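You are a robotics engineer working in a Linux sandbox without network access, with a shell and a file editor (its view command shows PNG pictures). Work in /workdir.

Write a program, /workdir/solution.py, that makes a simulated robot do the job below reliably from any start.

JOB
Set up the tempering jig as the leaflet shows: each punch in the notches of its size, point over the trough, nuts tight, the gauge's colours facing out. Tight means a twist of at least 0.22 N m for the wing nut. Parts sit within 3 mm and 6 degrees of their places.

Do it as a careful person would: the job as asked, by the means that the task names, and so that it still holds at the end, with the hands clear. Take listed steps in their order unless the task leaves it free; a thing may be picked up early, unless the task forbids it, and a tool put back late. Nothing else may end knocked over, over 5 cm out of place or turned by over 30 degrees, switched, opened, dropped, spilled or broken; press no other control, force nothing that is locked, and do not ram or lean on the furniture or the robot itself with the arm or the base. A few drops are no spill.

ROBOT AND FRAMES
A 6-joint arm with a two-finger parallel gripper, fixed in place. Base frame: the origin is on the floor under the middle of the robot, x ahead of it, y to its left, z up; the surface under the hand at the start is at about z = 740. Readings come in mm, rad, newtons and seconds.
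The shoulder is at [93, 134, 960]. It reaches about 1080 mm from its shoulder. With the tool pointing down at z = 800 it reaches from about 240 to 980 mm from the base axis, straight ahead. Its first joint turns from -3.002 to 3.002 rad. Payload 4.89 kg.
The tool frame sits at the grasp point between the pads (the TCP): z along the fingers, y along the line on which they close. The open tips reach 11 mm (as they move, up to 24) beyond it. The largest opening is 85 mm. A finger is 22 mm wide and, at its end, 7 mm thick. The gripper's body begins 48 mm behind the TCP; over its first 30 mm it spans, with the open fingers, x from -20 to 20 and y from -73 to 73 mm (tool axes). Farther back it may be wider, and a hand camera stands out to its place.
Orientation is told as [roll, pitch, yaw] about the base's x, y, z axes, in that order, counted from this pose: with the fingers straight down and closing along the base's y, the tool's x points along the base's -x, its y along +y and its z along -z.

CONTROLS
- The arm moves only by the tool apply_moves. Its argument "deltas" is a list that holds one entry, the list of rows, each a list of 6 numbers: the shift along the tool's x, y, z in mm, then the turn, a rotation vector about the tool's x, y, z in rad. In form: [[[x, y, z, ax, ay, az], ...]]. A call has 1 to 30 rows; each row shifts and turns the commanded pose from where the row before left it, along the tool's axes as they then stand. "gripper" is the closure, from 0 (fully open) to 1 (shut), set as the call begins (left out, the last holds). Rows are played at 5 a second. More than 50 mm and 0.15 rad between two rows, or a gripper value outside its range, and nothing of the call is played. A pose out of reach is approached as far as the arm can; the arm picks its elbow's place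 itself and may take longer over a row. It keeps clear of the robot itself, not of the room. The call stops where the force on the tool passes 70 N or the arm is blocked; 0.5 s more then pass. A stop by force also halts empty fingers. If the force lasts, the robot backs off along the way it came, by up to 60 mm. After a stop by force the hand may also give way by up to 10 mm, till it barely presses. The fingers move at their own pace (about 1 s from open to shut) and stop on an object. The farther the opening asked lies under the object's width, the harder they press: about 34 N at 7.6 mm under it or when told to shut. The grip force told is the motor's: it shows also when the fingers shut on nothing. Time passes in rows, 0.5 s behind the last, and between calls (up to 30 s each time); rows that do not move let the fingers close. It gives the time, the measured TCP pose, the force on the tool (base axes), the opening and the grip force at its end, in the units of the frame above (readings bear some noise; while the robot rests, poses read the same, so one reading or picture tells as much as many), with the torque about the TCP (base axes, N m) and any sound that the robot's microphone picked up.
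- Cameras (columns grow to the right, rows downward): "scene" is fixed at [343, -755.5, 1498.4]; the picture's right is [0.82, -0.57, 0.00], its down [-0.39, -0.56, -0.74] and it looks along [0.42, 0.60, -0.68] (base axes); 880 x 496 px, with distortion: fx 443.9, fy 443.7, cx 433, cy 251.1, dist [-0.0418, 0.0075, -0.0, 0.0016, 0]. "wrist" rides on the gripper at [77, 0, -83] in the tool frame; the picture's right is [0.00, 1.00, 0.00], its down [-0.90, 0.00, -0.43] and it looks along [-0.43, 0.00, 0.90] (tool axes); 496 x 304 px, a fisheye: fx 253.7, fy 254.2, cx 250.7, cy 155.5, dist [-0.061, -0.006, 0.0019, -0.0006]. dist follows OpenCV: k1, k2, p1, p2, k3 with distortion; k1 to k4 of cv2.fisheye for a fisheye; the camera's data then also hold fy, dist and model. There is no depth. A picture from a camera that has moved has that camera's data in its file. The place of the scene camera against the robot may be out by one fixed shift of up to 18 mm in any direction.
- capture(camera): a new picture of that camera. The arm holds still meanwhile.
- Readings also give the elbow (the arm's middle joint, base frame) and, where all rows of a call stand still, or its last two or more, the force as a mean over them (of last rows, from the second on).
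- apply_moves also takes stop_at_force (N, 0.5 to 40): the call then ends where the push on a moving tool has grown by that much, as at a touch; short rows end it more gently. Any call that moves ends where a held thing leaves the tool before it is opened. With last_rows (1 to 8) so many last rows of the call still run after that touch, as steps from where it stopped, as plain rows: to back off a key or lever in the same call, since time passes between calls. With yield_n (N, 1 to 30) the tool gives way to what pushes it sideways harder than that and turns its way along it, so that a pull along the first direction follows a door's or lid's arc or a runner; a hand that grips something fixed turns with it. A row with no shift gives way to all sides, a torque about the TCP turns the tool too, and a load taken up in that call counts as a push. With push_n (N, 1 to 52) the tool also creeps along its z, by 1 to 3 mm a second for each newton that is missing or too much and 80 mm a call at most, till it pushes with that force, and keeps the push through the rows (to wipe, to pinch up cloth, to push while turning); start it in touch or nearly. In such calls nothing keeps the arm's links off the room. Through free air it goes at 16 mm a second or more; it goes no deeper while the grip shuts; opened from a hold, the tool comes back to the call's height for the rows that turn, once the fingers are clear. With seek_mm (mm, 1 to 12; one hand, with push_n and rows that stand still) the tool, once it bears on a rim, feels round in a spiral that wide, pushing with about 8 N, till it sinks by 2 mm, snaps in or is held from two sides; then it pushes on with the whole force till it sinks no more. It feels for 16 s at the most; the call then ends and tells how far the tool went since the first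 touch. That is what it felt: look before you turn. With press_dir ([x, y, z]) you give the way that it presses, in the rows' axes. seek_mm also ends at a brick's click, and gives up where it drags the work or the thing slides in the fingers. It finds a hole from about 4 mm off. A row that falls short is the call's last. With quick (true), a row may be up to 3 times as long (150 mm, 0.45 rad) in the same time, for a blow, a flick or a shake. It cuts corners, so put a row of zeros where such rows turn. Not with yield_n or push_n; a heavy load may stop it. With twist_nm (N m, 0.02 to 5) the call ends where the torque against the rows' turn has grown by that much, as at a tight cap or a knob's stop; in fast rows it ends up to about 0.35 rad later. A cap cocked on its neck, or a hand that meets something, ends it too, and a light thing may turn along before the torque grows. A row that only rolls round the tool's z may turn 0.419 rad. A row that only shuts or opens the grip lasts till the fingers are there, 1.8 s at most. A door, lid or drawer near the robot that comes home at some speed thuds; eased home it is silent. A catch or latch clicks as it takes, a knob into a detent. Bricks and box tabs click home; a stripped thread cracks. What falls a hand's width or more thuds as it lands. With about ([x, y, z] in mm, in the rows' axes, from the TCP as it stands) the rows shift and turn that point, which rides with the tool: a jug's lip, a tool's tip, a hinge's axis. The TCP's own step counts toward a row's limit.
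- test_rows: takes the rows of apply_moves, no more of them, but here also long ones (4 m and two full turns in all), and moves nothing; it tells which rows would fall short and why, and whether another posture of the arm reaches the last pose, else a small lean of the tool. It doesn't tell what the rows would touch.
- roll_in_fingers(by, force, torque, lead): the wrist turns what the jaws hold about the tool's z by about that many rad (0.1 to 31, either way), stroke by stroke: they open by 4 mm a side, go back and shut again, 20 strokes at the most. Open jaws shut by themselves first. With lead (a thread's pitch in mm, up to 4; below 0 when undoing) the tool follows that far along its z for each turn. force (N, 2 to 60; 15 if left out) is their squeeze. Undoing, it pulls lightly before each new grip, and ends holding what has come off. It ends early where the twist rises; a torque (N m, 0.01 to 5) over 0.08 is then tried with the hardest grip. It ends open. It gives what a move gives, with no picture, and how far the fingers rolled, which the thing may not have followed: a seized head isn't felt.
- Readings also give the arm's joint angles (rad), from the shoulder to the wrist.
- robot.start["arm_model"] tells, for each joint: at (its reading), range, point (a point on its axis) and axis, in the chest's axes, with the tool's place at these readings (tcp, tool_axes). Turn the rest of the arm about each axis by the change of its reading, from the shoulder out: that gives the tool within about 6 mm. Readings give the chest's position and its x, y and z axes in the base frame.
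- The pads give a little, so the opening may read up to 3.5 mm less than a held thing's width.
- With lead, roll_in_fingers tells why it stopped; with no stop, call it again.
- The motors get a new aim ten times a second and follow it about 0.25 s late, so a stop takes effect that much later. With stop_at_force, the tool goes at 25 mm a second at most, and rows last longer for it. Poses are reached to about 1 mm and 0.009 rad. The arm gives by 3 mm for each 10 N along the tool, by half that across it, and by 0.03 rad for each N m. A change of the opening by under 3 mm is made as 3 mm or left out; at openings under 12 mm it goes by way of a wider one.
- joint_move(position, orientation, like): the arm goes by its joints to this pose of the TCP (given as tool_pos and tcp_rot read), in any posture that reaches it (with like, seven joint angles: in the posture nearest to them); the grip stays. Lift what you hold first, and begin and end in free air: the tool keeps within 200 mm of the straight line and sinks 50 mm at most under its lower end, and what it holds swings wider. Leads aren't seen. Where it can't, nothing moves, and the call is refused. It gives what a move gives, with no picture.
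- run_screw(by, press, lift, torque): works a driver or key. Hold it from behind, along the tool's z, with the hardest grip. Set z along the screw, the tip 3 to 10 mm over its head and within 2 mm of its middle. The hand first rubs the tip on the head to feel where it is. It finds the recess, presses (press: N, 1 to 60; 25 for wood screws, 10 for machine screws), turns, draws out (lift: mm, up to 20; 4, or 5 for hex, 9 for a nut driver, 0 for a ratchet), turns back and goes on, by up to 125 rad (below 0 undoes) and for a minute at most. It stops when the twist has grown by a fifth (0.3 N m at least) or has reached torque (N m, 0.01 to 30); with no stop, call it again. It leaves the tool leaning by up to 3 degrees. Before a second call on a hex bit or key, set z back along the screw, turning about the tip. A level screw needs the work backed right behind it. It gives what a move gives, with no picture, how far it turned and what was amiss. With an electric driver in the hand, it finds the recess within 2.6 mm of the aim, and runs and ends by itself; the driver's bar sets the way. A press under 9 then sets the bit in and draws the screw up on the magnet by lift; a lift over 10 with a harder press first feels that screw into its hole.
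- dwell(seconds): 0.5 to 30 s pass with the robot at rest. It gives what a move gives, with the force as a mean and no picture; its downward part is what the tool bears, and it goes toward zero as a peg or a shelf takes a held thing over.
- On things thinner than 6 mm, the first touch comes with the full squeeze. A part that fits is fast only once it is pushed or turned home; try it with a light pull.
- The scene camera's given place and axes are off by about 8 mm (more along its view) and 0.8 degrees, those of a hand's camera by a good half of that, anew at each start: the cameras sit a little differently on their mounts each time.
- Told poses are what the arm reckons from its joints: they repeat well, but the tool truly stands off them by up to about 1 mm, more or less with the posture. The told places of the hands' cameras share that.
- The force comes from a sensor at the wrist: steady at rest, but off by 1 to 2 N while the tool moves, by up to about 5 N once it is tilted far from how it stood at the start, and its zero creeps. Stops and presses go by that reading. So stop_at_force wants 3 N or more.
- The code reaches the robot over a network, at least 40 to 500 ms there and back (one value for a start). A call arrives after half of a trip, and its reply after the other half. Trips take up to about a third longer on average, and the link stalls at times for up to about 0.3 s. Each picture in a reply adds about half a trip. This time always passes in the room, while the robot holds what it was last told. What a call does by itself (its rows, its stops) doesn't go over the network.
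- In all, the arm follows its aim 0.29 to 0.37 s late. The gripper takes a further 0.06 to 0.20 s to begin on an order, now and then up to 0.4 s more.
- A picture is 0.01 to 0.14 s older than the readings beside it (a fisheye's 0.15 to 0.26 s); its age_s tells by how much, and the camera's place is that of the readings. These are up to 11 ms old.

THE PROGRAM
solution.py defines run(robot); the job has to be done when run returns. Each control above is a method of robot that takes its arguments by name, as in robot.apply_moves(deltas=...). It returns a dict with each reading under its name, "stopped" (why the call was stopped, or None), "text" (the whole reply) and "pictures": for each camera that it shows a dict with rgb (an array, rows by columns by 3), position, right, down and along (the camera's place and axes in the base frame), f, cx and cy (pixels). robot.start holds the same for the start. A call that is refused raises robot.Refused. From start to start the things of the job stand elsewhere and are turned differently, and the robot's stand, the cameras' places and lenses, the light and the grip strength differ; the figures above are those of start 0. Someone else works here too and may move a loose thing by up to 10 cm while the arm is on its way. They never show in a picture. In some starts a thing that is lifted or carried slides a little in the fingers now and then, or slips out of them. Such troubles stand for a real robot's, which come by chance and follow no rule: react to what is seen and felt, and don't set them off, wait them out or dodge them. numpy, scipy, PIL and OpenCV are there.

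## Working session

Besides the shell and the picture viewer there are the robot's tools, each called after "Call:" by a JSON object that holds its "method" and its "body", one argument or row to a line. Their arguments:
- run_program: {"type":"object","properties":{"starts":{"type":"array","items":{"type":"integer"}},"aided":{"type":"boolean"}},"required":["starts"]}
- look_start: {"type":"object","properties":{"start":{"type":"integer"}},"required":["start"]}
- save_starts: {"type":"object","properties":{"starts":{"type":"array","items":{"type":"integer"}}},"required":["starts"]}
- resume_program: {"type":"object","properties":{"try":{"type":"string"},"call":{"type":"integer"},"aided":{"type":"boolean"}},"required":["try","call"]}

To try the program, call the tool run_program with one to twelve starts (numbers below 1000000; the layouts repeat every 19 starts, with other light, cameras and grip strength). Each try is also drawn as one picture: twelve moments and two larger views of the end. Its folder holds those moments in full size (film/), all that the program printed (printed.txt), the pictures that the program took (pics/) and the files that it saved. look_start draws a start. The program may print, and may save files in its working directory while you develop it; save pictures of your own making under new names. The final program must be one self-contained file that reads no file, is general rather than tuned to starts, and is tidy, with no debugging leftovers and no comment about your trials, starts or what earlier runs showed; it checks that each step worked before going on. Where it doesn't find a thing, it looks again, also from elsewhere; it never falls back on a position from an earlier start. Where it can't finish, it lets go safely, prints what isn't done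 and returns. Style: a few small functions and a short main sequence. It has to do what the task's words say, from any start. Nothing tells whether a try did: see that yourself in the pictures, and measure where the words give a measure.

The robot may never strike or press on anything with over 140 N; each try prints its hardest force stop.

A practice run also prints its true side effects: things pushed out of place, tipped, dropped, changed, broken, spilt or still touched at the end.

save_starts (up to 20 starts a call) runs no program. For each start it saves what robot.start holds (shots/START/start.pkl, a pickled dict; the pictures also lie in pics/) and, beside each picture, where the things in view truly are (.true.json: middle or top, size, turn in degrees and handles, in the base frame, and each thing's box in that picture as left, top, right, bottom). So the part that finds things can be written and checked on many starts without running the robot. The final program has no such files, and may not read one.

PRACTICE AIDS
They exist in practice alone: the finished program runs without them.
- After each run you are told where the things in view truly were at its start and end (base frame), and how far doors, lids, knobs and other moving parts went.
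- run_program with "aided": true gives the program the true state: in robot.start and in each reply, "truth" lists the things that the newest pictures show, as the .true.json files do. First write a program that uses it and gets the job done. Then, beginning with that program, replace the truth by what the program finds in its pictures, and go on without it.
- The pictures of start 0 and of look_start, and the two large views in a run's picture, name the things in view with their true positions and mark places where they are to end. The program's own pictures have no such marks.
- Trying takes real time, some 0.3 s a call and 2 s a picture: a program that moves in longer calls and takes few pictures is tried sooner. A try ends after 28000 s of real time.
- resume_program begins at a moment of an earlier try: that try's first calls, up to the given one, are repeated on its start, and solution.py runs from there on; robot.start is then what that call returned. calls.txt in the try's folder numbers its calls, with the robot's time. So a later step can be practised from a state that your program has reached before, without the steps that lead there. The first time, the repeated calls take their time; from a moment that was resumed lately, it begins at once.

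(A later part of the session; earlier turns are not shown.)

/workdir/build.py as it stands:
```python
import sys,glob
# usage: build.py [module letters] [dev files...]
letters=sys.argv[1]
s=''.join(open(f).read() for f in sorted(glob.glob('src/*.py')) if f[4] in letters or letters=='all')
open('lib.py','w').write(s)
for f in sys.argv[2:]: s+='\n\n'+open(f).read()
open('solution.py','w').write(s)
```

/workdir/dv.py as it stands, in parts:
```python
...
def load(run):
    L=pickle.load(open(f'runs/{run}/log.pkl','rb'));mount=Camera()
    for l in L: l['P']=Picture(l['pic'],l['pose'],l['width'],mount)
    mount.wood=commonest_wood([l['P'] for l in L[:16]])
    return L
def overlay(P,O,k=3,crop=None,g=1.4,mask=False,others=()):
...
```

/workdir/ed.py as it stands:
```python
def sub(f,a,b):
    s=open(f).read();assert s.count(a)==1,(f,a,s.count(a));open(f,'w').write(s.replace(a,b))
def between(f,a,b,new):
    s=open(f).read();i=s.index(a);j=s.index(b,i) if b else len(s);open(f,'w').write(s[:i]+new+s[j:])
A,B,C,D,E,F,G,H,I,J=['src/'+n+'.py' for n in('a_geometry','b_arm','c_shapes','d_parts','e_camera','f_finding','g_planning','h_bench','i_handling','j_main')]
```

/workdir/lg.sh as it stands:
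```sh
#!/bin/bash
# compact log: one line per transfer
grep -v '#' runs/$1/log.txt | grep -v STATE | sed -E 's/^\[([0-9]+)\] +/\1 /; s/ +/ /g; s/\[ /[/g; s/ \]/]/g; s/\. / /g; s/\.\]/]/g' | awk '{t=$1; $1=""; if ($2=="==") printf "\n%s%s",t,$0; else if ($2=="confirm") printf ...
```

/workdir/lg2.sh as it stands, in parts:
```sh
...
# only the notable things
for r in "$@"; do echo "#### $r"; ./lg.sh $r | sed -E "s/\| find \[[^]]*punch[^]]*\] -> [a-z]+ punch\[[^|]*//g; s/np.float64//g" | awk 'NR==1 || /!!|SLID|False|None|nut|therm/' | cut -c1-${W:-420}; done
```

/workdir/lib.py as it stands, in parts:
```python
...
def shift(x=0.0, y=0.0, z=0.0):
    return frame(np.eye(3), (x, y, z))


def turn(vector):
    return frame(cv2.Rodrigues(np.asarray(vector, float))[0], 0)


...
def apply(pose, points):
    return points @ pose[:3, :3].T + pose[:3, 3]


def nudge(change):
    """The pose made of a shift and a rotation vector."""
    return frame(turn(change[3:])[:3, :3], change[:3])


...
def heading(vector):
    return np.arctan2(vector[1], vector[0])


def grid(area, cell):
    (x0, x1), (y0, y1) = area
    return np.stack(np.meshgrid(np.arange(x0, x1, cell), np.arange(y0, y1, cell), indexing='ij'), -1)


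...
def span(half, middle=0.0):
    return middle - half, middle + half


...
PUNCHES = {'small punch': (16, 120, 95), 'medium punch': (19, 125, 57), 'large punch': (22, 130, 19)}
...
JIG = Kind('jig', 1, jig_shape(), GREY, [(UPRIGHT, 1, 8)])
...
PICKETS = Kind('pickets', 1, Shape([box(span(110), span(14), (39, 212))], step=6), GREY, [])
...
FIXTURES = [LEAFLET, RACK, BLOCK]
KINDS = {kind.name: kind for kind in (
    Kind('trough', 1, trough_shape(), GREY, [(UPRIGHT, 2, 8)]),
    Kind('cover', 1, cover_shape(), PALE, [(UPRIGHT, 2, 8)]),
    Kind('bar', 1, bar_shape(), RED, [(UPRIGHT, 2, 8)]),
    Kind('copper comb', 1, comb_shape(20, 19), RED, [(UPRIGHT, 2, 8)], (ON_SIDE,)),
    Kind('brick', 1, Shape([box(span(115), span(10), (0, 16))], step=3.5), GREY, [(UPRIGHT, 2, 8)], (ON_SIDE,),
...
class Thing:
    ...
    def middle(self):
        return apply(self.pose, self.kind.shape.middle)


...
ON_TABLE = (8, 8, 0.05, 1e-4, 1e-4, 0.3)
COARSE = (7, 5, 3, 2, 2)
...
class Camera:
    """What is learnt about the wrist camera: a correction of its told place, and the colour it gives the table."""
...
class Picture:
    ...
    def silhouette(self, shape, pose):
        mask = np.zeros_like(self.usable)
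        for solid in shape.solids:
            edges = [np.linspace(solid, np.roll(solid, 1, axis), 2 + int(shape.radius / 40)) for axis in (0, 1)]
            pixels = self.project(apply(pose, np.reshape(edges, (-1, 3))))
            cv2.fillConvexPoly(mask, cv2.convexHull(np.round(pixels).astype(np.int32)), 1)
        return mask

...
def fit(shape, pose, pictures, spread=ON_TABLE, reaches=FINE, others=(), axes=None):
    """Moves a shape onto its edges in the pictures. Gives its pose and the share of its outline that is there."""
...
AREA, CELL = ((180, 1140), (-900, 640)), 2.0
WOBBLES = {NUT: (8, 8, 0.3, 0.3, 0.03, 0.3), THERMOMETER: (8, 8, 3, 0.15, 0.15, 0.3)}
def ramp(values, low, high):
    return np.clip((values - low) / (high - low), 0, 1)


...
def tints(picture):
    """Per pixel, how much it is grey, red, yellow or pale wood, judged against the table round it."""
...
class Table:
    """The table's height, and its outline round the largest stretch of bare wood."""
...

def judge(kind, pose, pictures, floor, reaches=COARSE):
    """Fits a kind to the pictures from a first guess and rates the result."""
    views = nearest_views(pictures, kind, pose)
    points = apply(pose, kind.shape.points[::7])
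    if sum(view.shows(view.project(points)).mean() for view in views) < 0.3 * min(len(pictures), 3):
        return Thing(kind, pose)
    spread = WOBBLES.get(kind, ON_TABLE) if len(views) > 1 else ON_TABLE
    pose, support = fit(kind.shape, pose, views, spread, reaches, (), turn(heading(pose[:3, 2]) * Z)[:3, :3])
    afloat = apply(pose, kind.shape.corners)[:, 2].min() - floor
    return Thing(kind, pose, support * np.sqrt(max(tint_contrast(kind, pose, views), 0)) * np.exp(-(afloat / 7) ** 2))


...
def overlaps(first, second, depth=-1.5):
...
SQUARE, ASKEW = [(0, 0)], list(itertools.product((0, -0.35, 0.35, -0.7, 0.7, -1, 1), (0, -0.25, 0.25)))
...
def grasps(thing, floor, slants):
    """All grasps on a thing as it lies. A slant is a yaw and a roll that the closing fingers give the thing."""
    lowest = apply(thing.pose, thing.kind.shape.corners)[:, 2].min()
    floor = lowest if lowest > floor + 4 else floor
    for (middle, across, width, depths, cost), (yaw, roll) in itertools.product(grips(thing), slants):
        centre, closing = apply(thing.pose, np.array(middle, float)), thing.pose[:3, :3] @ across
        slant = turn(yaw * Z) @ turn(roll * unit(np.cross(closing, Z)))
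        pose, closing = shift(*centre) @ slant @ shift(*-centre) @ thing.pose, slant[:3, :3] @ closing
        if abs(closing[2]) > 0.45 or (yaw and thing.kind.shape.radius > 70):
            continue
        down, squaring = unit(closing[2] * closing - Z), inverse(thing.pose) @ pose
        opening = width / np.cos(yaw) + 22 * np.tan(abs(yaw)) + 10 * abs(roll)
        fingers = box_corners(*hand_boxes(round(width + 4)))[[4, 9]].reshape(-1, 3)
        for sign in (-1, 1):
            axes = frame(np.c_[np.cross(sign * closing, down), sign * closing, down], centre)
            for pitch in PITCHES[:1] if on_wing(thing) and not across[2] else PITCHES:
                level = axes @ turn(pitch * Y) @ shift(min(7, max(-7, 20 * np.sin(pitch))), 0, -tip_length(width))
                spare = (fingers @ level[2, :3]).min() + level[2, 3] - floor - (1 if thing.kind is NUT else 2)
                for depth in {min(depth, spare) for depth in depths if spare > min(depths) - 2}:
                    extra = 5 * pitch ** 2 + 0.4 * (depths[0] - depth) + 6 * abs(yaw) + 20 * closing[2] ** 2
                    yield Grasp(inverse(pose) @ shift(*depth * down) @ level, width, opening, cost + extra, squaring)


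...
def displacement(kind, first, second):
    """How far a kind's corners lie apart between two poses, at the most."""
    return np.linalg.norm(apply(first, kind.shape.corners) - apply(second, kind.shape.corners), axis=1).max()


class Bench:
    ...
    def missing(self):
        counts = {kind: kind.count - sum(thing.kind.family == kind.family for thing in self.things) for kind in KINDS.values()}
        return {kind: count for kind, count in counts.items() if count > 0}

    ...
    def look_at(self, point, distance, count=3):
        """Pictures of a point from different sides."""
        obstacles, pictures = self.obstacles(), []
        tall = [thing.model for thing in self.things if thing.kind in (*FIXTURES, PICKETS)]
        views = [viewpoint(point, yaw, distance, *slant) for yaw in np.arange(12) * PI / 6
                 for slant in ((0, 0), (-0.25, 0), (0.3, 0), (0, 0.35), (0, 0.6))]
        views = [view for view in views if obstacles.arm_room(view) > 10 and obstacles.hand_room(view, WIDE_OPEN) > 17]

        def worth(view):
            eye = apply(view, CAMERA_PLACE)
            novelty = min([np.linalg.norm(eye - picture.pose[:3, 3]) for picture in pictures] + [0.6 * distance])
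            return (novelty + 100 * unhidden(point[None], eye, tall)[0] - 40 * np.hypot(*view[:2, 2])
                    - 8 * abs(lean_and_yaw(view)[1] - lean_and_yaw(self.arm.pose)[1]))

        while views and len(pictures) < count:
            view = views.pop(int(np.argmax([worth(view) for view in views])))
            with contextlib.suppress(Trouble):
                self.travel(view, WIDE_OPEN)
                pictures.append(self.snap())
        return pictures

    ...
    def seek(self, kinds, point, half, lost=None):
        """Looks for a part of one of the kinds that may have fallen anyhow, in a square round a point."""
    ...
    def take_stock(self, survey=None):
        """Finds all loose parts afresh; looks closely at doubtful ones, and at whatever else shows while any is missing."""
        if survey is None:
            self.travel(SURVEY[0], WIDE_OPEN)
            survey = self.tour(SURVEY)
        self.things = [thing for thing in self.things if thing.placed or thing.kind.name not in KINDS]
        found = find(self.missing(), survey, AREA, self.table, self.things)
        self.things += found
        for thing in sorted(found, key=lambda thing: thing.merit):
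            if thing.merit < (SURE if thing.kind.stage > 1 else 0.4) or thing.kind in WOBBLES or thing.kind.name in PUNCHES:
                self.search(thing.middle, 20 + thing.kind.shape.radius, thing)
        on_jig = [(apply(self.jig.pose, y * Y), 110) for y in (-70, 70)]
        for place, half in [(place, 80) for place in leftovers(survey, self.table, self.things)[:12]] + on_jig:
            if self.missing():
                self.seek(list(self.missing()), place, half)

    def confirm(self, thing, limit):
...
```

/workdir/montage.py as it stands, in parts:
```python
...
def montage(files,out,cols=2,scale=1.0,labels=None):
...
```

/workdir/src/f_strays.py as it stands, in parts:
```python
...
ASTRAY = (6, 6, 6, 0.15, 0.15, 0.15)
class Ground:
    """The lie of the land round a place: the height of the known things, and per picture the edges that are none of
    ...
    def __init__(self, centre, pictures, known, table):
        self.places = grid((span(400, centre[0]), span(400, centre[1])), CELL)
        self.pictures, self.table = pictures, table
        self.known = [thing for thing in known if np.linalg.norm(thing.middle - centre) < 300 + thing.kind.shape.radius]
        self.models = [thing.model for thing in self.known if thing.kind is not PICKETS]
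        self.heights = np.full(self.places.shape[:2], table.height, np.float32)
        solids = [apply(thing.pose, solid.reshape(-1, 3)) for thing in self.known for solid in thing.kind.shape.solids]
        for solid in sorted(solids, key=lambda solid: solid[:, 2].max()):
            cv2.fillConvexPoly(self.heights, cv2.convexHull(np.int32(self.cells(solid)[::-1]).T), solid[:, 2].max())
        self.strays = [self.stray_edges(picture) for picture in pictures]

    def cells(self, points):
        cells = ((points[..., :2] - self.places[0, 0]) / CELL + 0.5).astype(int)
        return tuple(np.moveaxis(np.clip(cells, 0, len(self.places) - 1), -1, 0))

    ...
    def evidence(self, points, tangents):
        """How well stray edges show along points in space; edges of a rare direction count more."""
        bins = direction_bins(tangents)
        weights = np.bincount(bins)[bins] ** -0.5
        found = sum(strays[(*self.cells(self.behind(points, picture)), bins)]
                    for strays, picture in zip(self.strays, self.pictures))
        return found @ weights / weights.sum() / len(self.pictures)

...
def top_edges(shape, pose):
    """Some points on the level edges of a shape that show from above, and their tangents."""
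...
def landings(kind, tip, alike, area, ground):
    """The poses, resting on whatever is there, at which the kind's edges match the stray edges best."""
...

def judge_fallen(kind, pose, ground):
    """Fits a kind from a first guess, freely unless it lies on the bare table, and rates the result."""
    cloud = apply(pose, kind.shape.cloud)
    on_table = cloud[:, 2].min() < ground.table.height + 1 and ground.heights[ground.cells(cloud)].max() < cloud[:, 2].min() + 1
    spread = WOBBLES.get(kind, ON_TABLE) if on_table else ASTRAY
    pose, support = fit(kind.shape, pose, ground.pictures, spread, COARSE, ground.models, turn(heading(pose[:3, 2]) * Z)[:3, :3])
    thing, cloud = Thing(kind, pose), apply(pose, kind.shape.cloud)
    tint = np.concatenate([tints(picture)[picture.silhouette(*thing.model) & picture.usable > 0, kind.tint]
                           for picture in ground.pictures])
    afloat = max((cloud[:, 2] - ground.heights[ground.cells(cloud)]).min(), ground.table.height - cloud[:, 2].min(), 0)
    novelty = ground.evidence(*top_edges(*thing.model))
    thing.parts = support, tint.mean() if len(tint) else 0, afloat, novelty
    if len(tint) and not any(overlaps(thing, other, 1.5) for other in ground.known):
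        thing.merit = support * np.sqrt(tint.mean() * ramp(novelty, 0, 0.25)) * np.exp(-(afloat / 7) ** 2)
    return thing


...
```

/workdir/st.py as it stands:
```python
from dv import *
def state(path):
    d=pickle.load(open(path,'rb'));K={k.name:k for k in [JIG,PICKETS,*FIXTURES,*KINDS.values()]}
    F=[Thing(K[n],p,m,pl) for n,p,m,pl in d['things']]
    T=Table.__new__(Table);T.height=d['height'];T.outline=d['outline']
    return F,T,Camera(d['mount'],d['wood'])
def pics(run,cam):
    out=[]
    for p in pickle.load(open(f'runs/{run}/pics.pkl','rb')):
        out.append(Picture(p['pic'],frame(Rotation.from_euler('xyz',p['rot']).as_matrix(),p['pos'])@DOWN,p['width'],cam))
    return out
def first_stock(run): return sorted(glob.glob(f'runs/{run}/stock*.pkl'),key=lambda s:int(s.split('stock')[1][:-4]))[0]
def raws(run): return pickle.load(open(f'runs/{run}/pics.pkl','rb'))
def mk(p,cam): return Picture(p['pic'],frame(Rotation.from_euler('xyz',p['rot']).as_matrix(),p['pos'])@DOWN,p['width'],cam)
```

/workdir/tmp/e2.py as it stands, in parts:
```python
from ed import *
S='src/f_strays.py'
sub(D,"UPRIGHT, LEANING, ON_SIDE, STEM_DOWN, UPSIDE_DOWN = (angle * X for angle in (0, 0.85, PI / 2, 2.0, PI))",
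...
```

Call:
{"method": "run_program", "body": {
  "starts": [21,22,23,39],
  "aided": true
}}

```text
start 21: the program crashed; ended at 656 s after 263 calls; force stops 0; side effects: none; picture: runs/022_start21/film.png
truly, at the start (base frame, mm): tempering jig base middle [595.0, -5.0, 784.0], turned -90.0 degrees; firebrick strip middle [510.0, 199.0, 748.0], turned -3.0 degrees; copper comb middle [681.0, 271.0, 749.0], turned 3.0 degrees; steel comb middle [616.0, 337.0, 757.0], turned 5.0 degrees; quench trough middle [740.0, 37.0, 748.0], turned -90.0 degrees; small hardened punch middle [642.0, -282.0, 748.0], turned -81.0 degrees; medium hardened punch middle [854.0, -327.0, 749.0], turned -10.0 degrees; large hardened punch middle [286.0, -72.0, 751.0], turned 170.0 degrees; large hardened punch middle [559.0, -262.0, 751.0], turned -91.0 degrees; medium hardened punch middle [712.0, -258.0, 749.0], turned -105.0 degrees; small hardened punch middle [463.0, -57.0, 748.0], turned 95.0 degrees; clamp bar middle [682.0, 405.0, 751.0], turned -173.0 degrees; spacer sleeve middle [625.0, -377.0, 762.0], turned -134.0 degrees; brass collar middle [463.0, -161.0, 744.0], turned 123.0 degrees; spacer sleeve middle [458.0, -502.0, 762.0], turned -16.0 degrees; brass collar middle [521.0, -392.0, 744.0], turned 166.0 degrees
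truly, at the end (base frame, mm): tempering jig base middle [595.0, -5.0, 784.0], turned -90.0 degrees; firebrick strip middle [652.0, -5.0, 758.0], turned -90.0 degrees; copper comb middle [681.0, 270.0, 749.0], turned -9.0 degrees; steel comb middle [608.0, -5.0, 767.0], turned 90.0 degrees; quench trough middle [553.0, -5.0, 758.0], turned -90.0 degrees; small hardened punch middle [642.0, -282.0, 748.0], turned -81.0 degrees; medium hardened punch middle [854.0, -327.0, 749.0], turned -10.0 degrees; large hardened punch middle [286.0, -72.0, 751.0], turned 170.0 degrees; large hardened punch middle [559.0, -262.0, 751.0], turned -91.0 degrees; medium hardened punch middle [712.0, -258.0, 749.0], turned -105.0 degrees; small hardened punch middle [463.0, -57.0, 748.0], turned 95.0 degrees; clamp bar middle [682.0, 405.0, 751.0], turned -173.0 degrees; spacer sleeve middle [625.0, -377.0, 762.0], turned -134.0 degrees; brass collar middle [463.0, -161.0, 744.0], turned 123.0 degrees; spacer sleeve middle [458.0, -502.0, 762.0], turned -16.0 degrees; brass collar middle [521.0, -392.0, 744.0], turned 166.0 degrees
Traceback (most recent call last):
  File "solution.py", line 1872, in run
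    try: real_run(SPY)
         ~~~~~~~~^^^^^
  File "solution.py", line 1772, in run
    fill(bench, todo[0])
    ~~~~^^^^^^^^^^^^^^^^
  File "solution.py", line 1878, in fill_d
    def fill_d(b,s): CUR[0]=s;return _fill(b,s)
                                     ~~~~~^^^^^
  File "solution.py", line 1820, in w
    try: r=fn(*a,**k)
           ~~^^^^^^^^
  File "solution.py", line 1745, in fill
    recover(bench, trouble)
    ~~~~~~~^^^^^^^^^^^^^^^^
  File "solution.py", line 1820, in w
    try: r=fn(*a,**k)
           ~~^^^^^^^^
  File "solution.py", line 1735, in recover
    bench.seek([thing.kind], np.r_[thing.middle[:2], bench.table.height], 130, thing)
    ~~~~~~~~~~^^^^^^^^^^^^^^^^^^^^^^^^^^^^^^^^^^^^^^^^^^^^^^^^^^^^^^^^^^^^^^^^^^^^^^^
  File "solution.py", line 1448, in seek
    best = find_fallen(kinds, guesses + [lost] * bool(lost), (span(half, point[0]), span(half, point[1])), ground)
  File "solution.py", line 1820, in w
    try: r=fn(*a,**k)
           ~~^^^^^^^^
  File "solution.py", line 1024, in find_fallen
    for pose in landings(kind, tip, alike, area, ground)]
                ~~~~~~~~^^^^^^^^^^^^^^^^^^^^^^^^^^^^^^^^
  File "solution.py", line 991, in landings
    scores = ground.evidence(spots[:, None] + apply(spin, points) + rise[..., None] * Z, apply(spin, tangents))
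  File "solution.py", line 952, in evidence
    found = sum(strays[(*self.cells(self.behind(points, picture)), bins)]
  File "solution.py", line 952, in <genexpr>
    found = sum(strays[(*self.cells(self.behind(points, picture)), bins)]
                ~~~~~~^^^^^^^^^^^^^^^^^^^^^^^^^^^^^^^^^^^^^^^^^^^^^^^^^^^
IndexError: index 400 is out of bounds for axis 1 with size 400

start 22: the program crashed; ended at 683 s after 282 calls; force stops 0; side effects: none; picture: runs/022_start22/film.png
truly, at the start (base frame, mm): tempering jig base middle [695.0, -105.0, 784.0], turned -90.0 degrees; firebrick strip middle [618.0, 100.0, 748.0], turned 175.0 degrees; copper comb middle [803.0, 151.0, 749.0], turned 1.0 degrees; steel comb middle [682.0, 193.0, 757.0], turned 2.0 degrees; quench trough middle [842.0, -62.0, 748.0], turned -92.0 degrees; small hardened punch middle [787.0, -304.0, 748.0], turned -168.0 degrees; medium hardened punch middle [511.0, -353.0, 749.0], turned 90.0 degrees; large hardened punch middle [486.0, -165.0, 751.0], turned 138.0 degrees; large hardened punch middle [463.0, -253.0, 751.0], turned -172.0 degrees; medium hardened punch middle [973.0, -522.0, 749.0], turned 30.0 degrees; small hardened punch middle [678.0, -400.0, 748.0], turned -94.0 degrees; clamp bar middle [775.0, 254.0, 751.0], turned -10.0 degrees; spacer sleeve middle [536.0, -607.0, 762.0], turned 106.0 degrees; brass collar middle [642.0, -492.0, 744.0], turned 105.0 degrees; spacer sleeve middle [776.0, -429.0, 762.0], turned 117.0 degrees; brass collar middle [814.0, -357.0, 744.0], turned -136.0 degrees
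truly, at the end (base frame, mm): tempering jig base middle [695.0, -105.0, 784.0], turned -90.0 degrees; firebrick strip middle [753.0, -105.0, 758.0], turned -90.0 degrees; copper comb middle [830.0, 97.0, 749.0], turned -50.0 degrees; steel comb middle [708.0, -105.0, 767.0], turned 90.0 degrees; quench trough middle [654.0, -105.0, 758.0], turned 90.0 degrees; small hardened punch middle [787.0, -304.0, 748.0], turned -168.0 degrees; medium hardened punch middle [511.0, -353.0, 749.0], turned 90.0 degrees; large hardened punch middle [486.0, -165.0, 751.0], turned 138.0 degrees; large hardened punch middle [463.0, -253.0, 751.0], turned -172.0 degrees; medium hardened punch middle [973.0, -522.0, 749.0], turned 30.0 degrees; small hardened punch middle [678.0, -400.0, 748.0], turned -94.0 degrees; clamp bar middle [775.0, 254.0, 751.0], turned -10.0 degrees; spacer sleeve middle [536.0, -607.0, 762.0], turned 106.0 degrees; brass collar middle [642.0, -492.0, 744.0], turned 105.0 degrees; spacer sleeve middle [776.0, -429.0, 762.0], turned 117.0 degrees; brass collar middle [814.0, -357.0, 744.0], turned -136.0 degrees
Traceback (most recent call last):
  File "solution.py", line 1872, in run
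    try: real_run(SPY)
         ~~~~~~~~^^^^^
  File "solution.py", line 1772, in run
    fill(bench, todo[0])
    ~~~~^^^^^^^^^^^^^^^^
  File "solution.py", line 1878, in fill_d
    def fill_d(b,s): CUR[0]=s;return _fill(b,s)
                                     ~~~~~^^^^^
  File "solution.py", line 1820, in w
    try: r=fn(*a,**k)
           ~~^^^^^^^^
  File "solution.py", line 1745, in fill
    recover(bench, trouble)
    ~~~~~~~^^^^^^^^^^^^^^^^
  File "solution.py", line 1820, in w
    try: r=fn(*a,**k)
           ~~^^^^^^^^
  File "solution.py", line 1735, in recover
    bench.seek([thing.kind], np.r_[thing.middle[:2], bench.table.height], 130, thing)
    ~~~~~~~~~~^^^^^^^^^^^^^^^^^^^^^^^^^^^^^^^^^^^^^^^^^^^^^^^^^^^^^^^^^^^^^^^^^^^^^^^
  File "solution.py", line 1447, in seek
    ground = Ground(point, pictures, self.things, self.table)
  File "solution.py", line 923, in __init__
    self.strays = [self.stray_edges(picture) for picture in pictures]
                   ~~~~~~~~~~~~~~~~^^^^^^^^^
  File "solution.py", line 944, in stray_edges
    explained[(*self.cells(places), direction_bins(ahead - places))] = 1
    ~~~~~~~~~^^^^^^^^^^^^^^^^^^^^^^^^^^^^^^^^^^^^^^^^^^^^^^^^^^^^^^^
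IndexError: index 400 is out of bounds for axis 1 with size 400

start 23: the program ran to its end; ended at 1026 s after 427 calls; force stops 0; side effects: none; picture: runs/022_start23/film.png
truly, at the start (base frame, mm): tempering jig base middle [645.0, -205.0, 784.0], turned -90.0 degrees; firebrick strip middle [565.0, -9.0, 748.0], turned -9.0 degrees; copper comb middle [655.0, 64.0, 749.0], turned 4.0 degrees; steel comb middle [610.0, 108.0, 757.0], turned 1.0 degrees; quench trough middle [797.0, -208.0, 748.0], turned -93.0 degrees; small hardened punch middle [744.0, -445.0, 748.0], turned -95.0 degrees; medium hardened punch middle [585.0, -477.0, 749.0], turned -4.0 degrees; large hardened punch middle [603.0, -387.0, 751.0], turned -5.0 degrees; large hardened punch middle [473.0, -251.0, 751.0], turned 59.0 degrees; medium hardened punch middle [788.0, -460.0, 749.0], turned -85.0 degrees; small hardened punch middle [966.0, -507.0, 748.0], turned 66.0 degrees; clamp bar middle [689.0, 152.0, 751.0], turned -4.0 degrees; spacer sleeve middle [561.0, -679.0, 762.0], turned -173.0 degrees; brass collar middle [534.0, -529.0, 744.0], turned 158.0 degrees; spacer sleeve middle [434.0, -395.0, 762.0], turned -5.0 degrees; brass collar middle [675.0, -525.0, 744.0], turned 88.0 degrees
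truly, at the end (base frame, mm): tempering jig base middle [645.0, -205.0, 784.0], turned -90.0 degrees; firebrick strip middle [703.0, -205.0, 758.0], turned 90.0 degrees; copper comb middle [655.0, 65.0, 749.0], turned 4.0 degrees; steel comb middle [642.0, -61.0, 768.0], turned 95.0 degrees; quench trough middle [603.0, -205.0, 758.0], turned -90.0 degrees; small hardened punch middle [744.0, -445.0, 748.0], turned -95.0 degrees; medium hardened punch middle [585.0, -477.0, 749.0], turned -4.0 degrees; large hardened punch middle [603.0, -387.0, 751.0], turned -5.0 degrees; large hardened punch middle [473.0, -251.0, 751.0], turned 59.0 degrees; medium hardened punch middle [788.0, -460.0, 749.0], turned -85.0 degrees; small hardened punch middle [966.0, -507.0, 748.0], turned 66.0 degrees; clamp bar middle [689.0, 152.0, 751.0], turned -4.0 degrees; spacer sleeve middle [561.0, -679.0, 762.0], turned -173.0 degrees; brass collar middle [534.0, -529.0, 744.0], turned 158.0 degrees; spacer sleeve middle [434.0, -395.0, 762.0], turned -5.0 degrees; brass collar middle [675.0, -525.0, 744.0], turned 88.0 degrees
Stopped: dev: too many surveys. Not done: steel comb, copper comb, small punch, small punch, medium punch, medium punch, large punch, large punch, sleeve, sleeve, bar, collar, collar, nut, nut, cover, gauge, thermometer

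start 39: the program ran to its end; ended at 235 s after 105 calls; force stops 0; side effects: none; picture: runs/022_start39/film.png
truly, at the start (base frame, mm): tempering jig base middle [695.0, -105.0, 784.0], turned -90.0 degrees; firebrick strip middle [758.0, 107.0, 748.0], turned -12.0 degrees; copper comb middle [729.0, 189.0, 749.0], turned -2.0 degrees; steel comb middle [558.0, 88.0, 757.0], turned 84.0 degrees; quench trough middle [846.0, -71.0, 748.0], turned -93.0 degrees; small hardened punch middle [839.0, -312.0, 748.0], turned -94.0 degrees; medium hardened punch middle [710.0, -307.0, 749.0], turned -12.0 degrees; large hardened punch middle [705.0, -372.0, 751.0], turned 4.0 degrees; large hardened punch middle [523.0, -118.0, 751.0], turned -95.0 degrees; medium hardened punch middle [921.0, -436.0, 749.0], turned 42.0 degrees; small hardened punch middle [497.0, -267.0, 748.0], turned 125.0 degrees; clamp bar middle [719.0, 235.0, 751.0], turned -1.0 degrees; spacer sleeve middle [598.0, -434.0, 762.0], turned -174.0 degrees; brass collar middle [836.0, -410.0, 744.0], turned -17.0 degrees; spacer sleeve middle [570.0, -534.0, 762.0], turned -122.0 degrees; brass collar middle [426.0, -298.0, 744.0], turned -79.0 degrees
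truly, at the end (base frame, mm): tempering jig base middle [695.0, -105.0, 784.0], turned -90.0 degrees; firebrick strip middle [758.0, 107.0, 748.0], turned -12.0 degrees; copper comb middle [729.0, 189.0, 749.0], turned -2.0 degrees; steel comb middle [558.0, 88.0, 757.0], turned 84.0 degrees; quench trough middle [846.0, -71.0, 748.0], turned -93.0 degrees; small hardened punch middle [839.0, -312.0, 748.0], turned -94.0 degrees; medium hardened punch middle [710.0, -307.0, 749.0], turned -12.0 degrees; large hardened punch middle [705.0, -372.0, 751.0], turned 4.0 degrees; large hardened punch middle [523.0, -118.0, 751.0], turned -95.0 degrees; medium hardened punch middle [921.0, -436.0, 749.0], turned 42.0 degrees; small hardened punch middle [497.0, -267.0, 748.0], turned 125.0 degrees; clamp bar middle [719.0, 235.0, 751.0], turned -1.0 degrees; spacer sleeve middle [598.0, -434.0, 762.0], turned -174.0 degrees; brass collar middle [836.0, -410.0, 744.0], turned -17.0 degrees; spacer sleeve middle [570.0, -534.0, 762.0], turned -122.0 degrees; brass collar middle [426.0, -298.0, 744.0], turned -79.0 degrees
Stopped: there was no place to look from. Not done: everything
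```

```bash
cd /workdir; for s in 21 22 23 39; do echo "### $s"; ./lg.sh 022_start$s | sed -E "s/\| find \[[^]]*punch[^]]*\] -> [a-z]+ punch\[[^|]*//g; s/np.float64//g" | cut -c1-900; done
```

```text
### 21
 | find ['leaflet', 'rack', 'block'] -> block[700, -395, 764]:0.70 leaflet[874, -23, 873]:0.47 rack[610, -588, 760]:0.37 pickets[610, -588, 866]:1.00 4 | find 14 -> small punch[852, -326, 749]:0.50 small punch[463, -58, 749]:0.53 trough[741, 35, 749]:0.53 20 | find ['thermometer'] -> thermometer[851, -376, 753]:0.50/114/-5 1 | find ['nut'] -> nut[400, -247, 749]:0.59/90/-0 1 | find ['nut'] -> nut[387, -345, 749]:0.60/90/-1 1 | stock missing []
302 == trough [741 35 749] (True, 54, 68, 0, 0, [553.0, -5.0, 751.0]) |c 0.75 |c 0.67 |w54.0 | DROP jig trough [7 2 77] | !! advance Trouble('dev drop') 0.67 | recover dev drop [585.3 22.1 864.5] 0.0 | fallen trough[598, -3, 759]:0.64 [-0.01 0 1] [0.64 1 0 0.37]
360 == trough [598 -3 759] (True, 54, 68, 0, 0, [553.0, -5.0, 751.0]) |c 0.84 |c 0.71 |w54.0 | load [0.4 0.2 1.7] 1.07 |low [-0.4 -0 0 | sits True [0.4 0 0.2 0 -2.4 4.4] 0.72
396 == brick [511 199 749] (True, 20, 34, 0, 0, [652.0, -5.0, 751.0]) |c 0.86 |c 0.92 |w20.2 | DROP mid brick [-54 150 99] | !! advance Trouble('dev drop') 0.92 | recover dev drop [510.4 131.2 885.4] 0.0 | fallen brick[537, 151, 758]:0.75 [-0.06 -0.18 0.98] [0.77 0.95 0.05 0.52]
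444 == brick [537 151 758] (True, 20, 34, 10, 3, [652.0, -5.0, 751.0]) |c 0.8 |c 0.84 |w20.2 | load [0 0 0] 1.0 |low [0.6 0.1 -0.3 | sits True [-0 -0.1 1 17.8 0.2 -0.6] 0.85
483 == steel comb [616 336 758] (True, 11, 25, 0, 0, [608.0, -5.0, 751.0]) |c 0.73 |c 0.69 |w10.8 | DROP tilt steel comb [-256 339 29] | !! advance Trouble('dev drop') 0.69 | recover dev drop [339.6 347.6 803.8] 0.0 | fallen steel comb[340, 319, 758]:0.64 [-0 0 1] [0.7 0.84 0.02 0.43]
531 == steel comb [340 319 758] (True, 11, 25, 0, 0, [608.0, -5.0, 751.0]) |c 0.77 |c 0.66 |w10.8 | load [0 0 0] 1.0 |low [-0.4 0.1 0.1 | sits True [-0.5 0.3 0.1 8.1 -2.3 -0.7] 0.7
577 == copper comb [680 271 750] (True, 20, 34, 0, 0, [652.0, -5.0, 767.0]) |c 0.79 |c 0.71 |w20.2 | DROP mid copper comb [82 245 88] | !! advance Trouble('dev drop') 0.71 | recover dev drop [677.5 240 871.1] 0.0
### 22
 | find ['leaflet', 'rack', 'block'] -> leaflet[981, -105, 873]:0.69 block[801, -495, 764]:0.60 rack[711, -688, 761]:0.52 pickets[711, -688, 867]:1.00 4 | find 14 -> sleeve[777, -430, 763]:0.50 collar[814, -357, 746]:0.55 small punch[788, -304, 749]:0.56 20 | find ['sleeve'] -> sleeve[777, -430, 763]:0.60 1 | find ['collar'] -> collar[815, -357, 746]:0.69 1 | find ['thermometer'] -> thermometer[809, -391, 775]:0.70/14/1 1 | find ['nut'] -> nut[558, -323, 750]:0.69/90/-1 1 | find ['nut'] -> nut[622, -410, 750]:0.75/89/-0 1 | stock missing []
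316 == trough [843 -63 750] (True, 3, 11, 0, 0, [654.0, -105.0, 751.0]) |c 0.67 |c 0.62 |w2.7 | DROP jig trough [23 -14 120] | !! advance Trouble('dev drop') 0.62 | recover dev drop [744 -148.5 907.2] 0.0 | fallen trough[723, -119, 774]:0.64 [-0.13 -0.01 0.99] [0.64 1 0 0.28]
366 == trough [723 -119 774] (True, 54, 68, 0, 7, [654.0, -105.0, 751.0]) |c 0.68 |c 0.66 |w54.1 | load [0 0 0] 1.0 |low [-0.1 -0.2 1 | sits True [0.2 0.4 1.2 2.5 4 0.9] 0.65
412 == brick [618 100 749] (True, 20, 34, 0, 0, [753.0, -105.0, 751.0]) |c 0.94 |c 0.95 |w20.1 | DROP mid brick [-70 195 83] | !! advance Trouble('dev drop') 0.95 | recover dev drop [590.7 90 870] 0.0 | fallen brick[621, 89, 749]:0.82 [0 -0 1] [0.84 0.94 0.03 0.63]
460 == brick [621 89 749] (True, 20, 34, 0, 0, [753.0, -105.0, 751.0]) |c 0.93 |c 0.93 |w20.1 | load [0 0 0] 1.0 |low [0.5 0.2 0.8 | sits True [-1.7 -0.1 0.8 7.8 -3.5 -0.6] 0.77
502 == steel comb [682 193 759] (True, 11, 25, 0, 0, [709.0, -105.0, 751.0]) |c 0.76 |c 0.72 |w10.9 | DROP jig steel comb [-46 10 91] | !! advance Trouble('dev drop') 0.72 | recover dev drop [649.3 -95.1 874.9] 0.0 | fallen steel comb[651, -98, 780]:0.74 [0.06 0 1] [0.74 1 0 0.43]
554 == steel comb [651 -98 780] (True, 11, 25, 0, 3, [709.0, -105.0, 751.0]) |c 0.74 |c 0.56 |w10.9 | load [0 0 0] 1.0 |low [0 0.5 -0.2 | sits True [0.2 0.2 0.3 5.3 -0.2 -4.4] 0.72
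600 == copper comb [803 150 751] (True, 20, 34, 0, 0, [753.0, -105.0, 767.0]) |c 0.75 |c 0.68 |w20.1 | DROP mid copper comb [83 135 111] | !! advance Trouble('dev drop') 0.68 | recover dev drop [778.9 29.9 895.7] 0.0
### 23
 | find ['leaflet', 'rack', 'block'] -> block[751, -596, 763]:0.65 leaflet[943, -212, 873]:0.58 rack[661, -789, 760]:0.51 pickets[661, -789, 866]:1.00 4 | find 14 -> thermometer[662, -590, 763]:0.53/88/0 large punch[473, -252, 752]:0.57 trough[798, -210, 749]:0.58 20 | find ['thermometer'] -> thermometer[662, -589, 763]:0.54/88/-0 1 | find ['nut'] -> nut[374, -586, 749]:0.67/90/0 1 | find ['nut'] -> nut[555, -628, 749]:0.65/90/-0 1 | stock missing []
290 == trough [798 -210 749] (True, 3, 17, 0, 0, [603.0, -206.0, 751.0]) |c 0.81 |c 0.68 |w2.9 | DROP jig trough [89 23 87] | !! advance Trouble('dev drop') 0.68 | recover dev drop [705.4 -210 872.8] 0.0 | fallen trough[736, -183, 797]:0.35 [0.16 -0.11 0.98] [0.39 0.96 0 0.22]
341 == trough [736 -183 797] (True, 54, 68, 6, 9, [603.0, -206.0, 751.0]) |c 0.45 |c 0.38 |w55.1 | load [0.2 -4.3 99.1] 1.12 |low [-0.2 0.1 -2.8 | sits True [-0.4 0.3 0.3 2.9 4.4 1] 0.7
376 == brick [565 -10 749] (True, 20, 34, 0, 0, [702.0, -206.0, 751.0]) |c 0.92 |c 0.95 |w20.0 | DROP mid brick [-71 77 102] | !! advance Trouble('dev drop') 0.95 | recover dev drop [565.3 -162.1 888.4] 0.0 | fallen brick[534, -121, 755]:0.84 [0.04 -0.25 0.97] [0.85 0.98 0 0.47]
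422 == brick [534 -121 755] (True, 20, 34, 14, 2, [702.0, -206.0, 751.0]) |c 0.85 |c 0.9 |w20.0 | load [0 0 0] 1.0 |low [-0.1 -0.2 -0.2 | sits True [-0.6 -0.5 0.6 4.4 4.1 -0.4] 0.89
459 == steel comb [610 107 758] (True, 11, 25, 0, 0, [658.0, -206.0, 751.0]) |c 0.77 |c 0.7 |w10.7 | DROP mid steel comb [-39 174 77] | !! advance Trouble('dev drop') 0.7 | recover dev drop [606.8 -32.4 857.5] 0.0 | fallen steel comb[606, -29, 766]:0.72 [-0.06 -0.08 0.99] [0.76 0.89 0 0.39]
511 == steel comb [606 -29 766] (True, 11, 25, 4, 3, [658.0, -206.0, 751.0]) |c 0.76 |c 0.66 |w10.7 | !! lower Trouble('a move was cut short') 0.66 | recover a move was cut short [620.5 -77.5 850] 0.0 | fallen steel comb[643, -62, 767]:0.33 [-0.05 0.88 0.47] [0.36 0.9 0 0.23] | find 12 -> thermometer[662, -590, 763]:0.54/88/1 large punch[473, -253, 752]:0.55 sleeve[434, -397, 762]:0.57 17 | find ['steel comb', 'thermometer'] -> thermometer[662, -589, 763]:0.50/88/0 1 | find ['steel comb', 'nut'] -> nut[374, -586, 749]:0.60/91/-1 1 | find ['steel comb', 'nut'] -> nut[555, -628, 749]:0.62/90/-0 1 | fallen steel comb[637, -62, 772]:0.20 [-0.04 1 0.02] [0.28 0.79 0.25 0.16] | !! take_stock Trouble('there was no place to look from') 0.18 | recover there was no place to look from [637.8 30.8 860] 85.3 | find 12 -> thermometer[662, -590, 762]:0.53/89/1 large punch[473, -252, 752]:0.57 sleeve[56
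### 39
 | find ['leaflet', 'rack', 'block'] -> leaflet[980, -105, 873]:0.68 block[800, -495, 764]:0.58 rack[710, -688, 761]:0.49 pickets[710, -688, 867]:1.00 4 | find 14 -> small punch[498, -267, 749]:0.48 copper comb[729, 190, 751]:0.56 small punch[711, -307, 749]:0.56 20 | find ['thermometer'] -> thermometer[896, -536, 754]:0.56/113/2 1 | find ['nut'] -> nut[561, -379, 750]:0.68/90/-1 1 | fallen nut[626, 29, 763]:0.05/3/2 [0.04 0.04 1] [0.07 0.98 0.49 0.1] | !! take_stock Trouble('there was no place to look from') 0.13
```

```bash
cd /workdir && cat > tmp/e4.py <<'EOF'
from ed import *
S='src/f_strays.py'
sub(S,"self.places = grid((span(400, centre[0]), span(400, centre[1])), CELL)","self.places = grid((span(400), span(400)), CELL) + centre[:2]")
sub(H,'''            if self.missing():
                self.seek(list(self.missing()), place, half)
''','''            with contextlib.suppress(Trouble):
                if self.missing():
                    self.seek(list(self.missing()), place, half)
''')
EOF
PYTHONPATH=. python tmp/e4.py; python build.py all; grep -n -B3 -A3 'left the tool' runs/022_start23/log.txt | cut -c1-260; ls runs/022_start23/seek*; cat > sk.py <<'E'
from st import *
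K={k.name:k for k in [JIG,PICKETS,*FIXTURES,*KINDS.values()]}
_R={}
def case(path):
    d=pickle.load(open(path,'rb'));run=path.split('/')[1]
    if run not in _R: _R.clear();_R[run]=raws(run)
    cam=Camera(d['mount'],d['wood']);P=[mk(_R[run][i],cam) for i in d['caps']]
    T=Table.__new__(Table);T.height=d['height'];c=np.r_[np.mean(d['area'],1),T.height]
    return d,P,Ground(c,P,[Thing(K[n],p) for n,p in d['known']],T)
def show(P,t,k=1.5): return [overlay(p,[t.model],k,(t.middle,420,330)) for p in P]
if __name__=='__main__':
    import sys;ims=[]
    for path in sys.argv[1:]:
        d,P,g=case(path);ims+=show(P,Thing(K[d['best'][0]],d['best'][1]))
    montage(ims,'tmp/a.png',4,1)
E
```

```text
279-[528] #223 capture 87
280-[529] #224 t513 apply {'rows': 3, 'sum': [0.1, 0.65, -11.88, -0.0, -0.0, 0.0]} -> p[605.3, -27.1, 794.0] r[0.084, 0.0, -2.445] F[-0.5, -0.5, -6.4] M[0.09, -0.08, -0.01] w10.7 g42.1  
281-[529]   picked w 10.7
282:[533] #225 t518 apply {'rows': 30, 'sum': [-81.53, -41.99, -87.47, 0.01, 0.02, -3.48]} -> p[620.5, -77.5, 850.0] r[0.024, -0.072, -1.318] F[-0.5, -0.8, -0.9] M[0.12, -0.07, -0.02] w0.0 g33.9 stopped in row 13: the held thing left the tool; the commanded po
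283-[533] !! lower Trouble('a move was cut short') 0.66
284-[533] recover a move was cut short [620.5 -77.5 850. ] 0.0
285-[534] #226 t519 apply {'rows': 3, 'sum': [0.0, 0.0, 0.0, 0.0, 0.0, 0.0]} -> p[620.4, -77.3, 849.9] r[0.024, -0.072, -1.319] F[-0.5, -0.8, -0.9] M[0.11, -0.08, -0.02] w0.0 g33.9  {'mean force': [-0.55, -0.76, -0.9]}
runs/022_start23/seek125.pkl
runs/022_start23/seek169.pkl
runs/022_start23/seek214.pkl
runs/022_start23/seek234.pkl
runs/022_start23/seek330.pkl
runs/022_start23/seek426.pkl
```

```bash
cd /workdir && python sk.py runs/022_start23/seek234.pkl runs/022_start23/seek125.pkl
```

```text
(no output)
```

View /workdir/tmp/a.png

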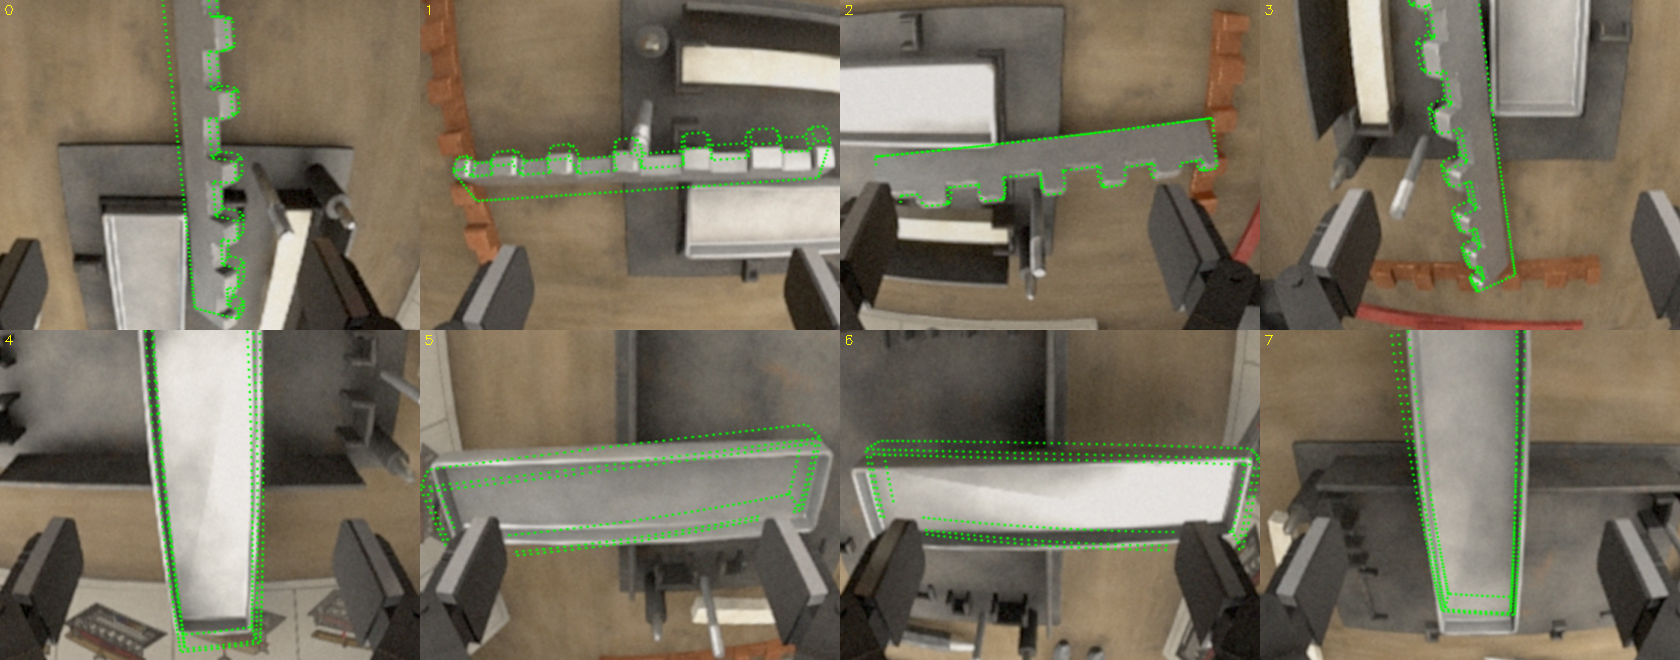

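```bash
cd /workdir && cat > tmp/e5.py <<'EOF'
from ed import *
S='src/f_strays.py'
between(S,"def judge_fallen",None,'''def judge_fallen(guess, ground, free=False):
    """Fits a guess, keeping it level where it lies on the bare table unless it is free, and rates the result."""
    kind, floor, cloud = guess.kind, ground.table.height, apply(guess.pose, guess.kind.shape.cloud)
    level = abs(cloud[:, 2].min() - floor) < 1 and ground.heights[ground.cells(cloud)].max() < floor + 1
    spread = WOBBLES.get(kind, ON_TABLE) if level and not free else ASTRAY
    pose, support = fit(*guess.model, ground.pictures, spread, COARSE, ground.models, level_axes(guess.pose))
    thing, cloud = Thing(kind, pose), apply(pose, kind.shape.cloud)
    tint = np.concatenate([tints(picture)[picture.silhouette(*thing.model) & picture.usable > 0, kind.tint]
                           for picture in ground.pictures])
    afloat = max((cloud[:, 2] - ground.heights[ground.cells(cloud)]).min(), floor - cloud[:, 2].min(), 0)
    novelty = ground.evidence(*top_edges(*thing.model))
    thing.parts = support, tint.mean() if len(tint) else 0, afloat, novelty
    if len(tint) and not any(overlaps(thing, other, 1.5) for other in ground.known):
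        thing.merit = support * np.sqrt(tint.mean() * ramp(novelty, 0, 0.25)) * np.exp(-(afloat / 7) ** 2)
    return thing


def jostle(thing, ground):
    """Fits again from guesses scattered round a doubtful fit, for as long as that helps."""
    shape, chance, failures = thing.kind.shape, np.random.default_rng(0), 0
    roll = 0 if thing.kind.name in PUNCHES else 0.25
    while failures < (30 if thing.merit < 0.6 else 6):
        change = chance.normal(0, (0.05 * shape.radius, 4, 4, roll, 5 / shape.radius, 2 / shape.radius))
        pose = thing.pose @ shift(*shape.middle) @ nudge(change) @ shift(*-shape.middle)
        other = judge_fallen(Thing(thing.kind, pose), ground, free=True)
        thing, failures = (other, 0) if other.merit > 1.06 * thing.merit else (thing, failures + 1)
    return thing


def find_fallen(kinds, guesses, area, ground):
    """The best match for one of the kinds, in any of its rests and tumbles or near one of the given things."""
    guesses = guesses + [Thing(kind, pose) for kind in kinds
                         for tip, alike, *_ in kind.rests + [(tip, 1) for tip in kind.tumbles]
                         for pose in landings(kind, tip, alike, area, ground)]
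    tried, rivals = sorted((judge_fallen(guess, ground) for guess in guesses), key=lambda thing: -thing.merit), []
    for thing in tried:
        new = all(thing.kind is not other.kind or displacement(thing.kind, thing.pose, other.pose) > 8 for other in rivals)
        if new and len(rivals) < 3 and thing.merit >= tried[0].merit ** 2 * 1.4 or not rivals:
            rivals.append(thing)
    return max((jostle(thing, ground) for thing in rivals), key=lambda thing: thing.merit)
''')
sub(F,'''def judge(kind''','''def level_axes(pose):
    """Level axes with x towards where the pose's z axis leans."""
    return turn(heading(pose[:3, 2]) * Z)[:3, :3]


def judge(kind''')
sub(F,"(), turn(heading(pose[:3, 2]) * Z)[:3, :3])","(), level_axes(pose))")
sub(G,"if abs(closing[2]) > 0.45 or","if abs(closing[2]) > (0.45 if slants is SQUARE else 0.75) or")
EOF
PYTHONPATH=. python tmp/e5.py; python build.py all; cat > t27.py <<'E'
from sk import *
import sys
def work(path):
    cv2.setNumThreads(1)
    d,P,g=case(path);t0=time.time();b=find_fallen([K[n] for n in d['kinds']],[Thing(K[n],p) for n,p in d['guesses']],d['area'],g)
    print(path[5:],d['best'][0],round(d['best'][2],2),'->',b.kind.name,round(b.merit,2),b.middle.round(),b.pose[2,:3].round(2),np.round(b.parts,2),f'{time.time()-t0:.0f}s',flush=True)
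    return show(P,b)
if __name__=='__main__':
    from multiprocessing import Pool
    R=Pool(2).map(work,sys.argv[1:],1);montage(sum(R[:3],[]),'tmp/a.png',4,1)
E
export OMP_NUM_THREADS=1 OPENBLAS_NUM_THREADS=1; python t27.py runs/022_start23/seek{234,125,214,330}.pkl runs/022_start39/seek*.pkl runs/022_start22/seek*.pkl
```

```text
022_start23/seek125.pkl trough 0.35 -> trough 0.64 [ 736. -185.  800.] [-0.   -0.01  1.  ] [0.65 0.98 0.52 0.33] 13s
022_start23/seek234.pkl steel comb 0.33 -> steel comb 0.74 [643. -62. 769.] [-0.1   0.57  0.82] [0.75 0.98 0.61 0.3 ] 24s
022_start23/seek214.pkl steel comb 0.72 -> steel comb 0.72 [606. -29. 766.] [-0.06 -0.08  0.99] [0.76 0.89 0.   0.39] 19s
022_start23/seek330.pkl steel comb 0.2 -> steel comb 0.78 [643. -62. 769.] [-0.1   0.58  0.81] [0.79 0.97 0.18 0.25] 13s
022_start39/seek104.pkl nut 0.05 -> nut 0.06 [697. 134. 759.] [ 0.16  0.97 -0.19] [0.16 0.46 0.   0.07] 8s
022_start22/seek137.pkl trough 0.64 -> trough 0.6 [ 724. -119.  774.] [-0.13 -0.04  0.99] [0.6  1.   0.   0.28] 6s
022_start22/seek186.pkl brick 0.82 -> brick 0.81 [621.  89. 749.] [ 0. -0.  1.] [0.84 0.94 0.02 0.63] 13s
022_start22/seek235.pkl steel comb 0.74 -> steel comb 0.74 [651. -98. 780.] [0.06 0.   1.  ] [0.74 1.   0.   0.43] 19s
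```

```bash
cd /workdir && python build.py all dev/harness.py dev/trace.py dev/drops.py
```

```text
(no output)
```

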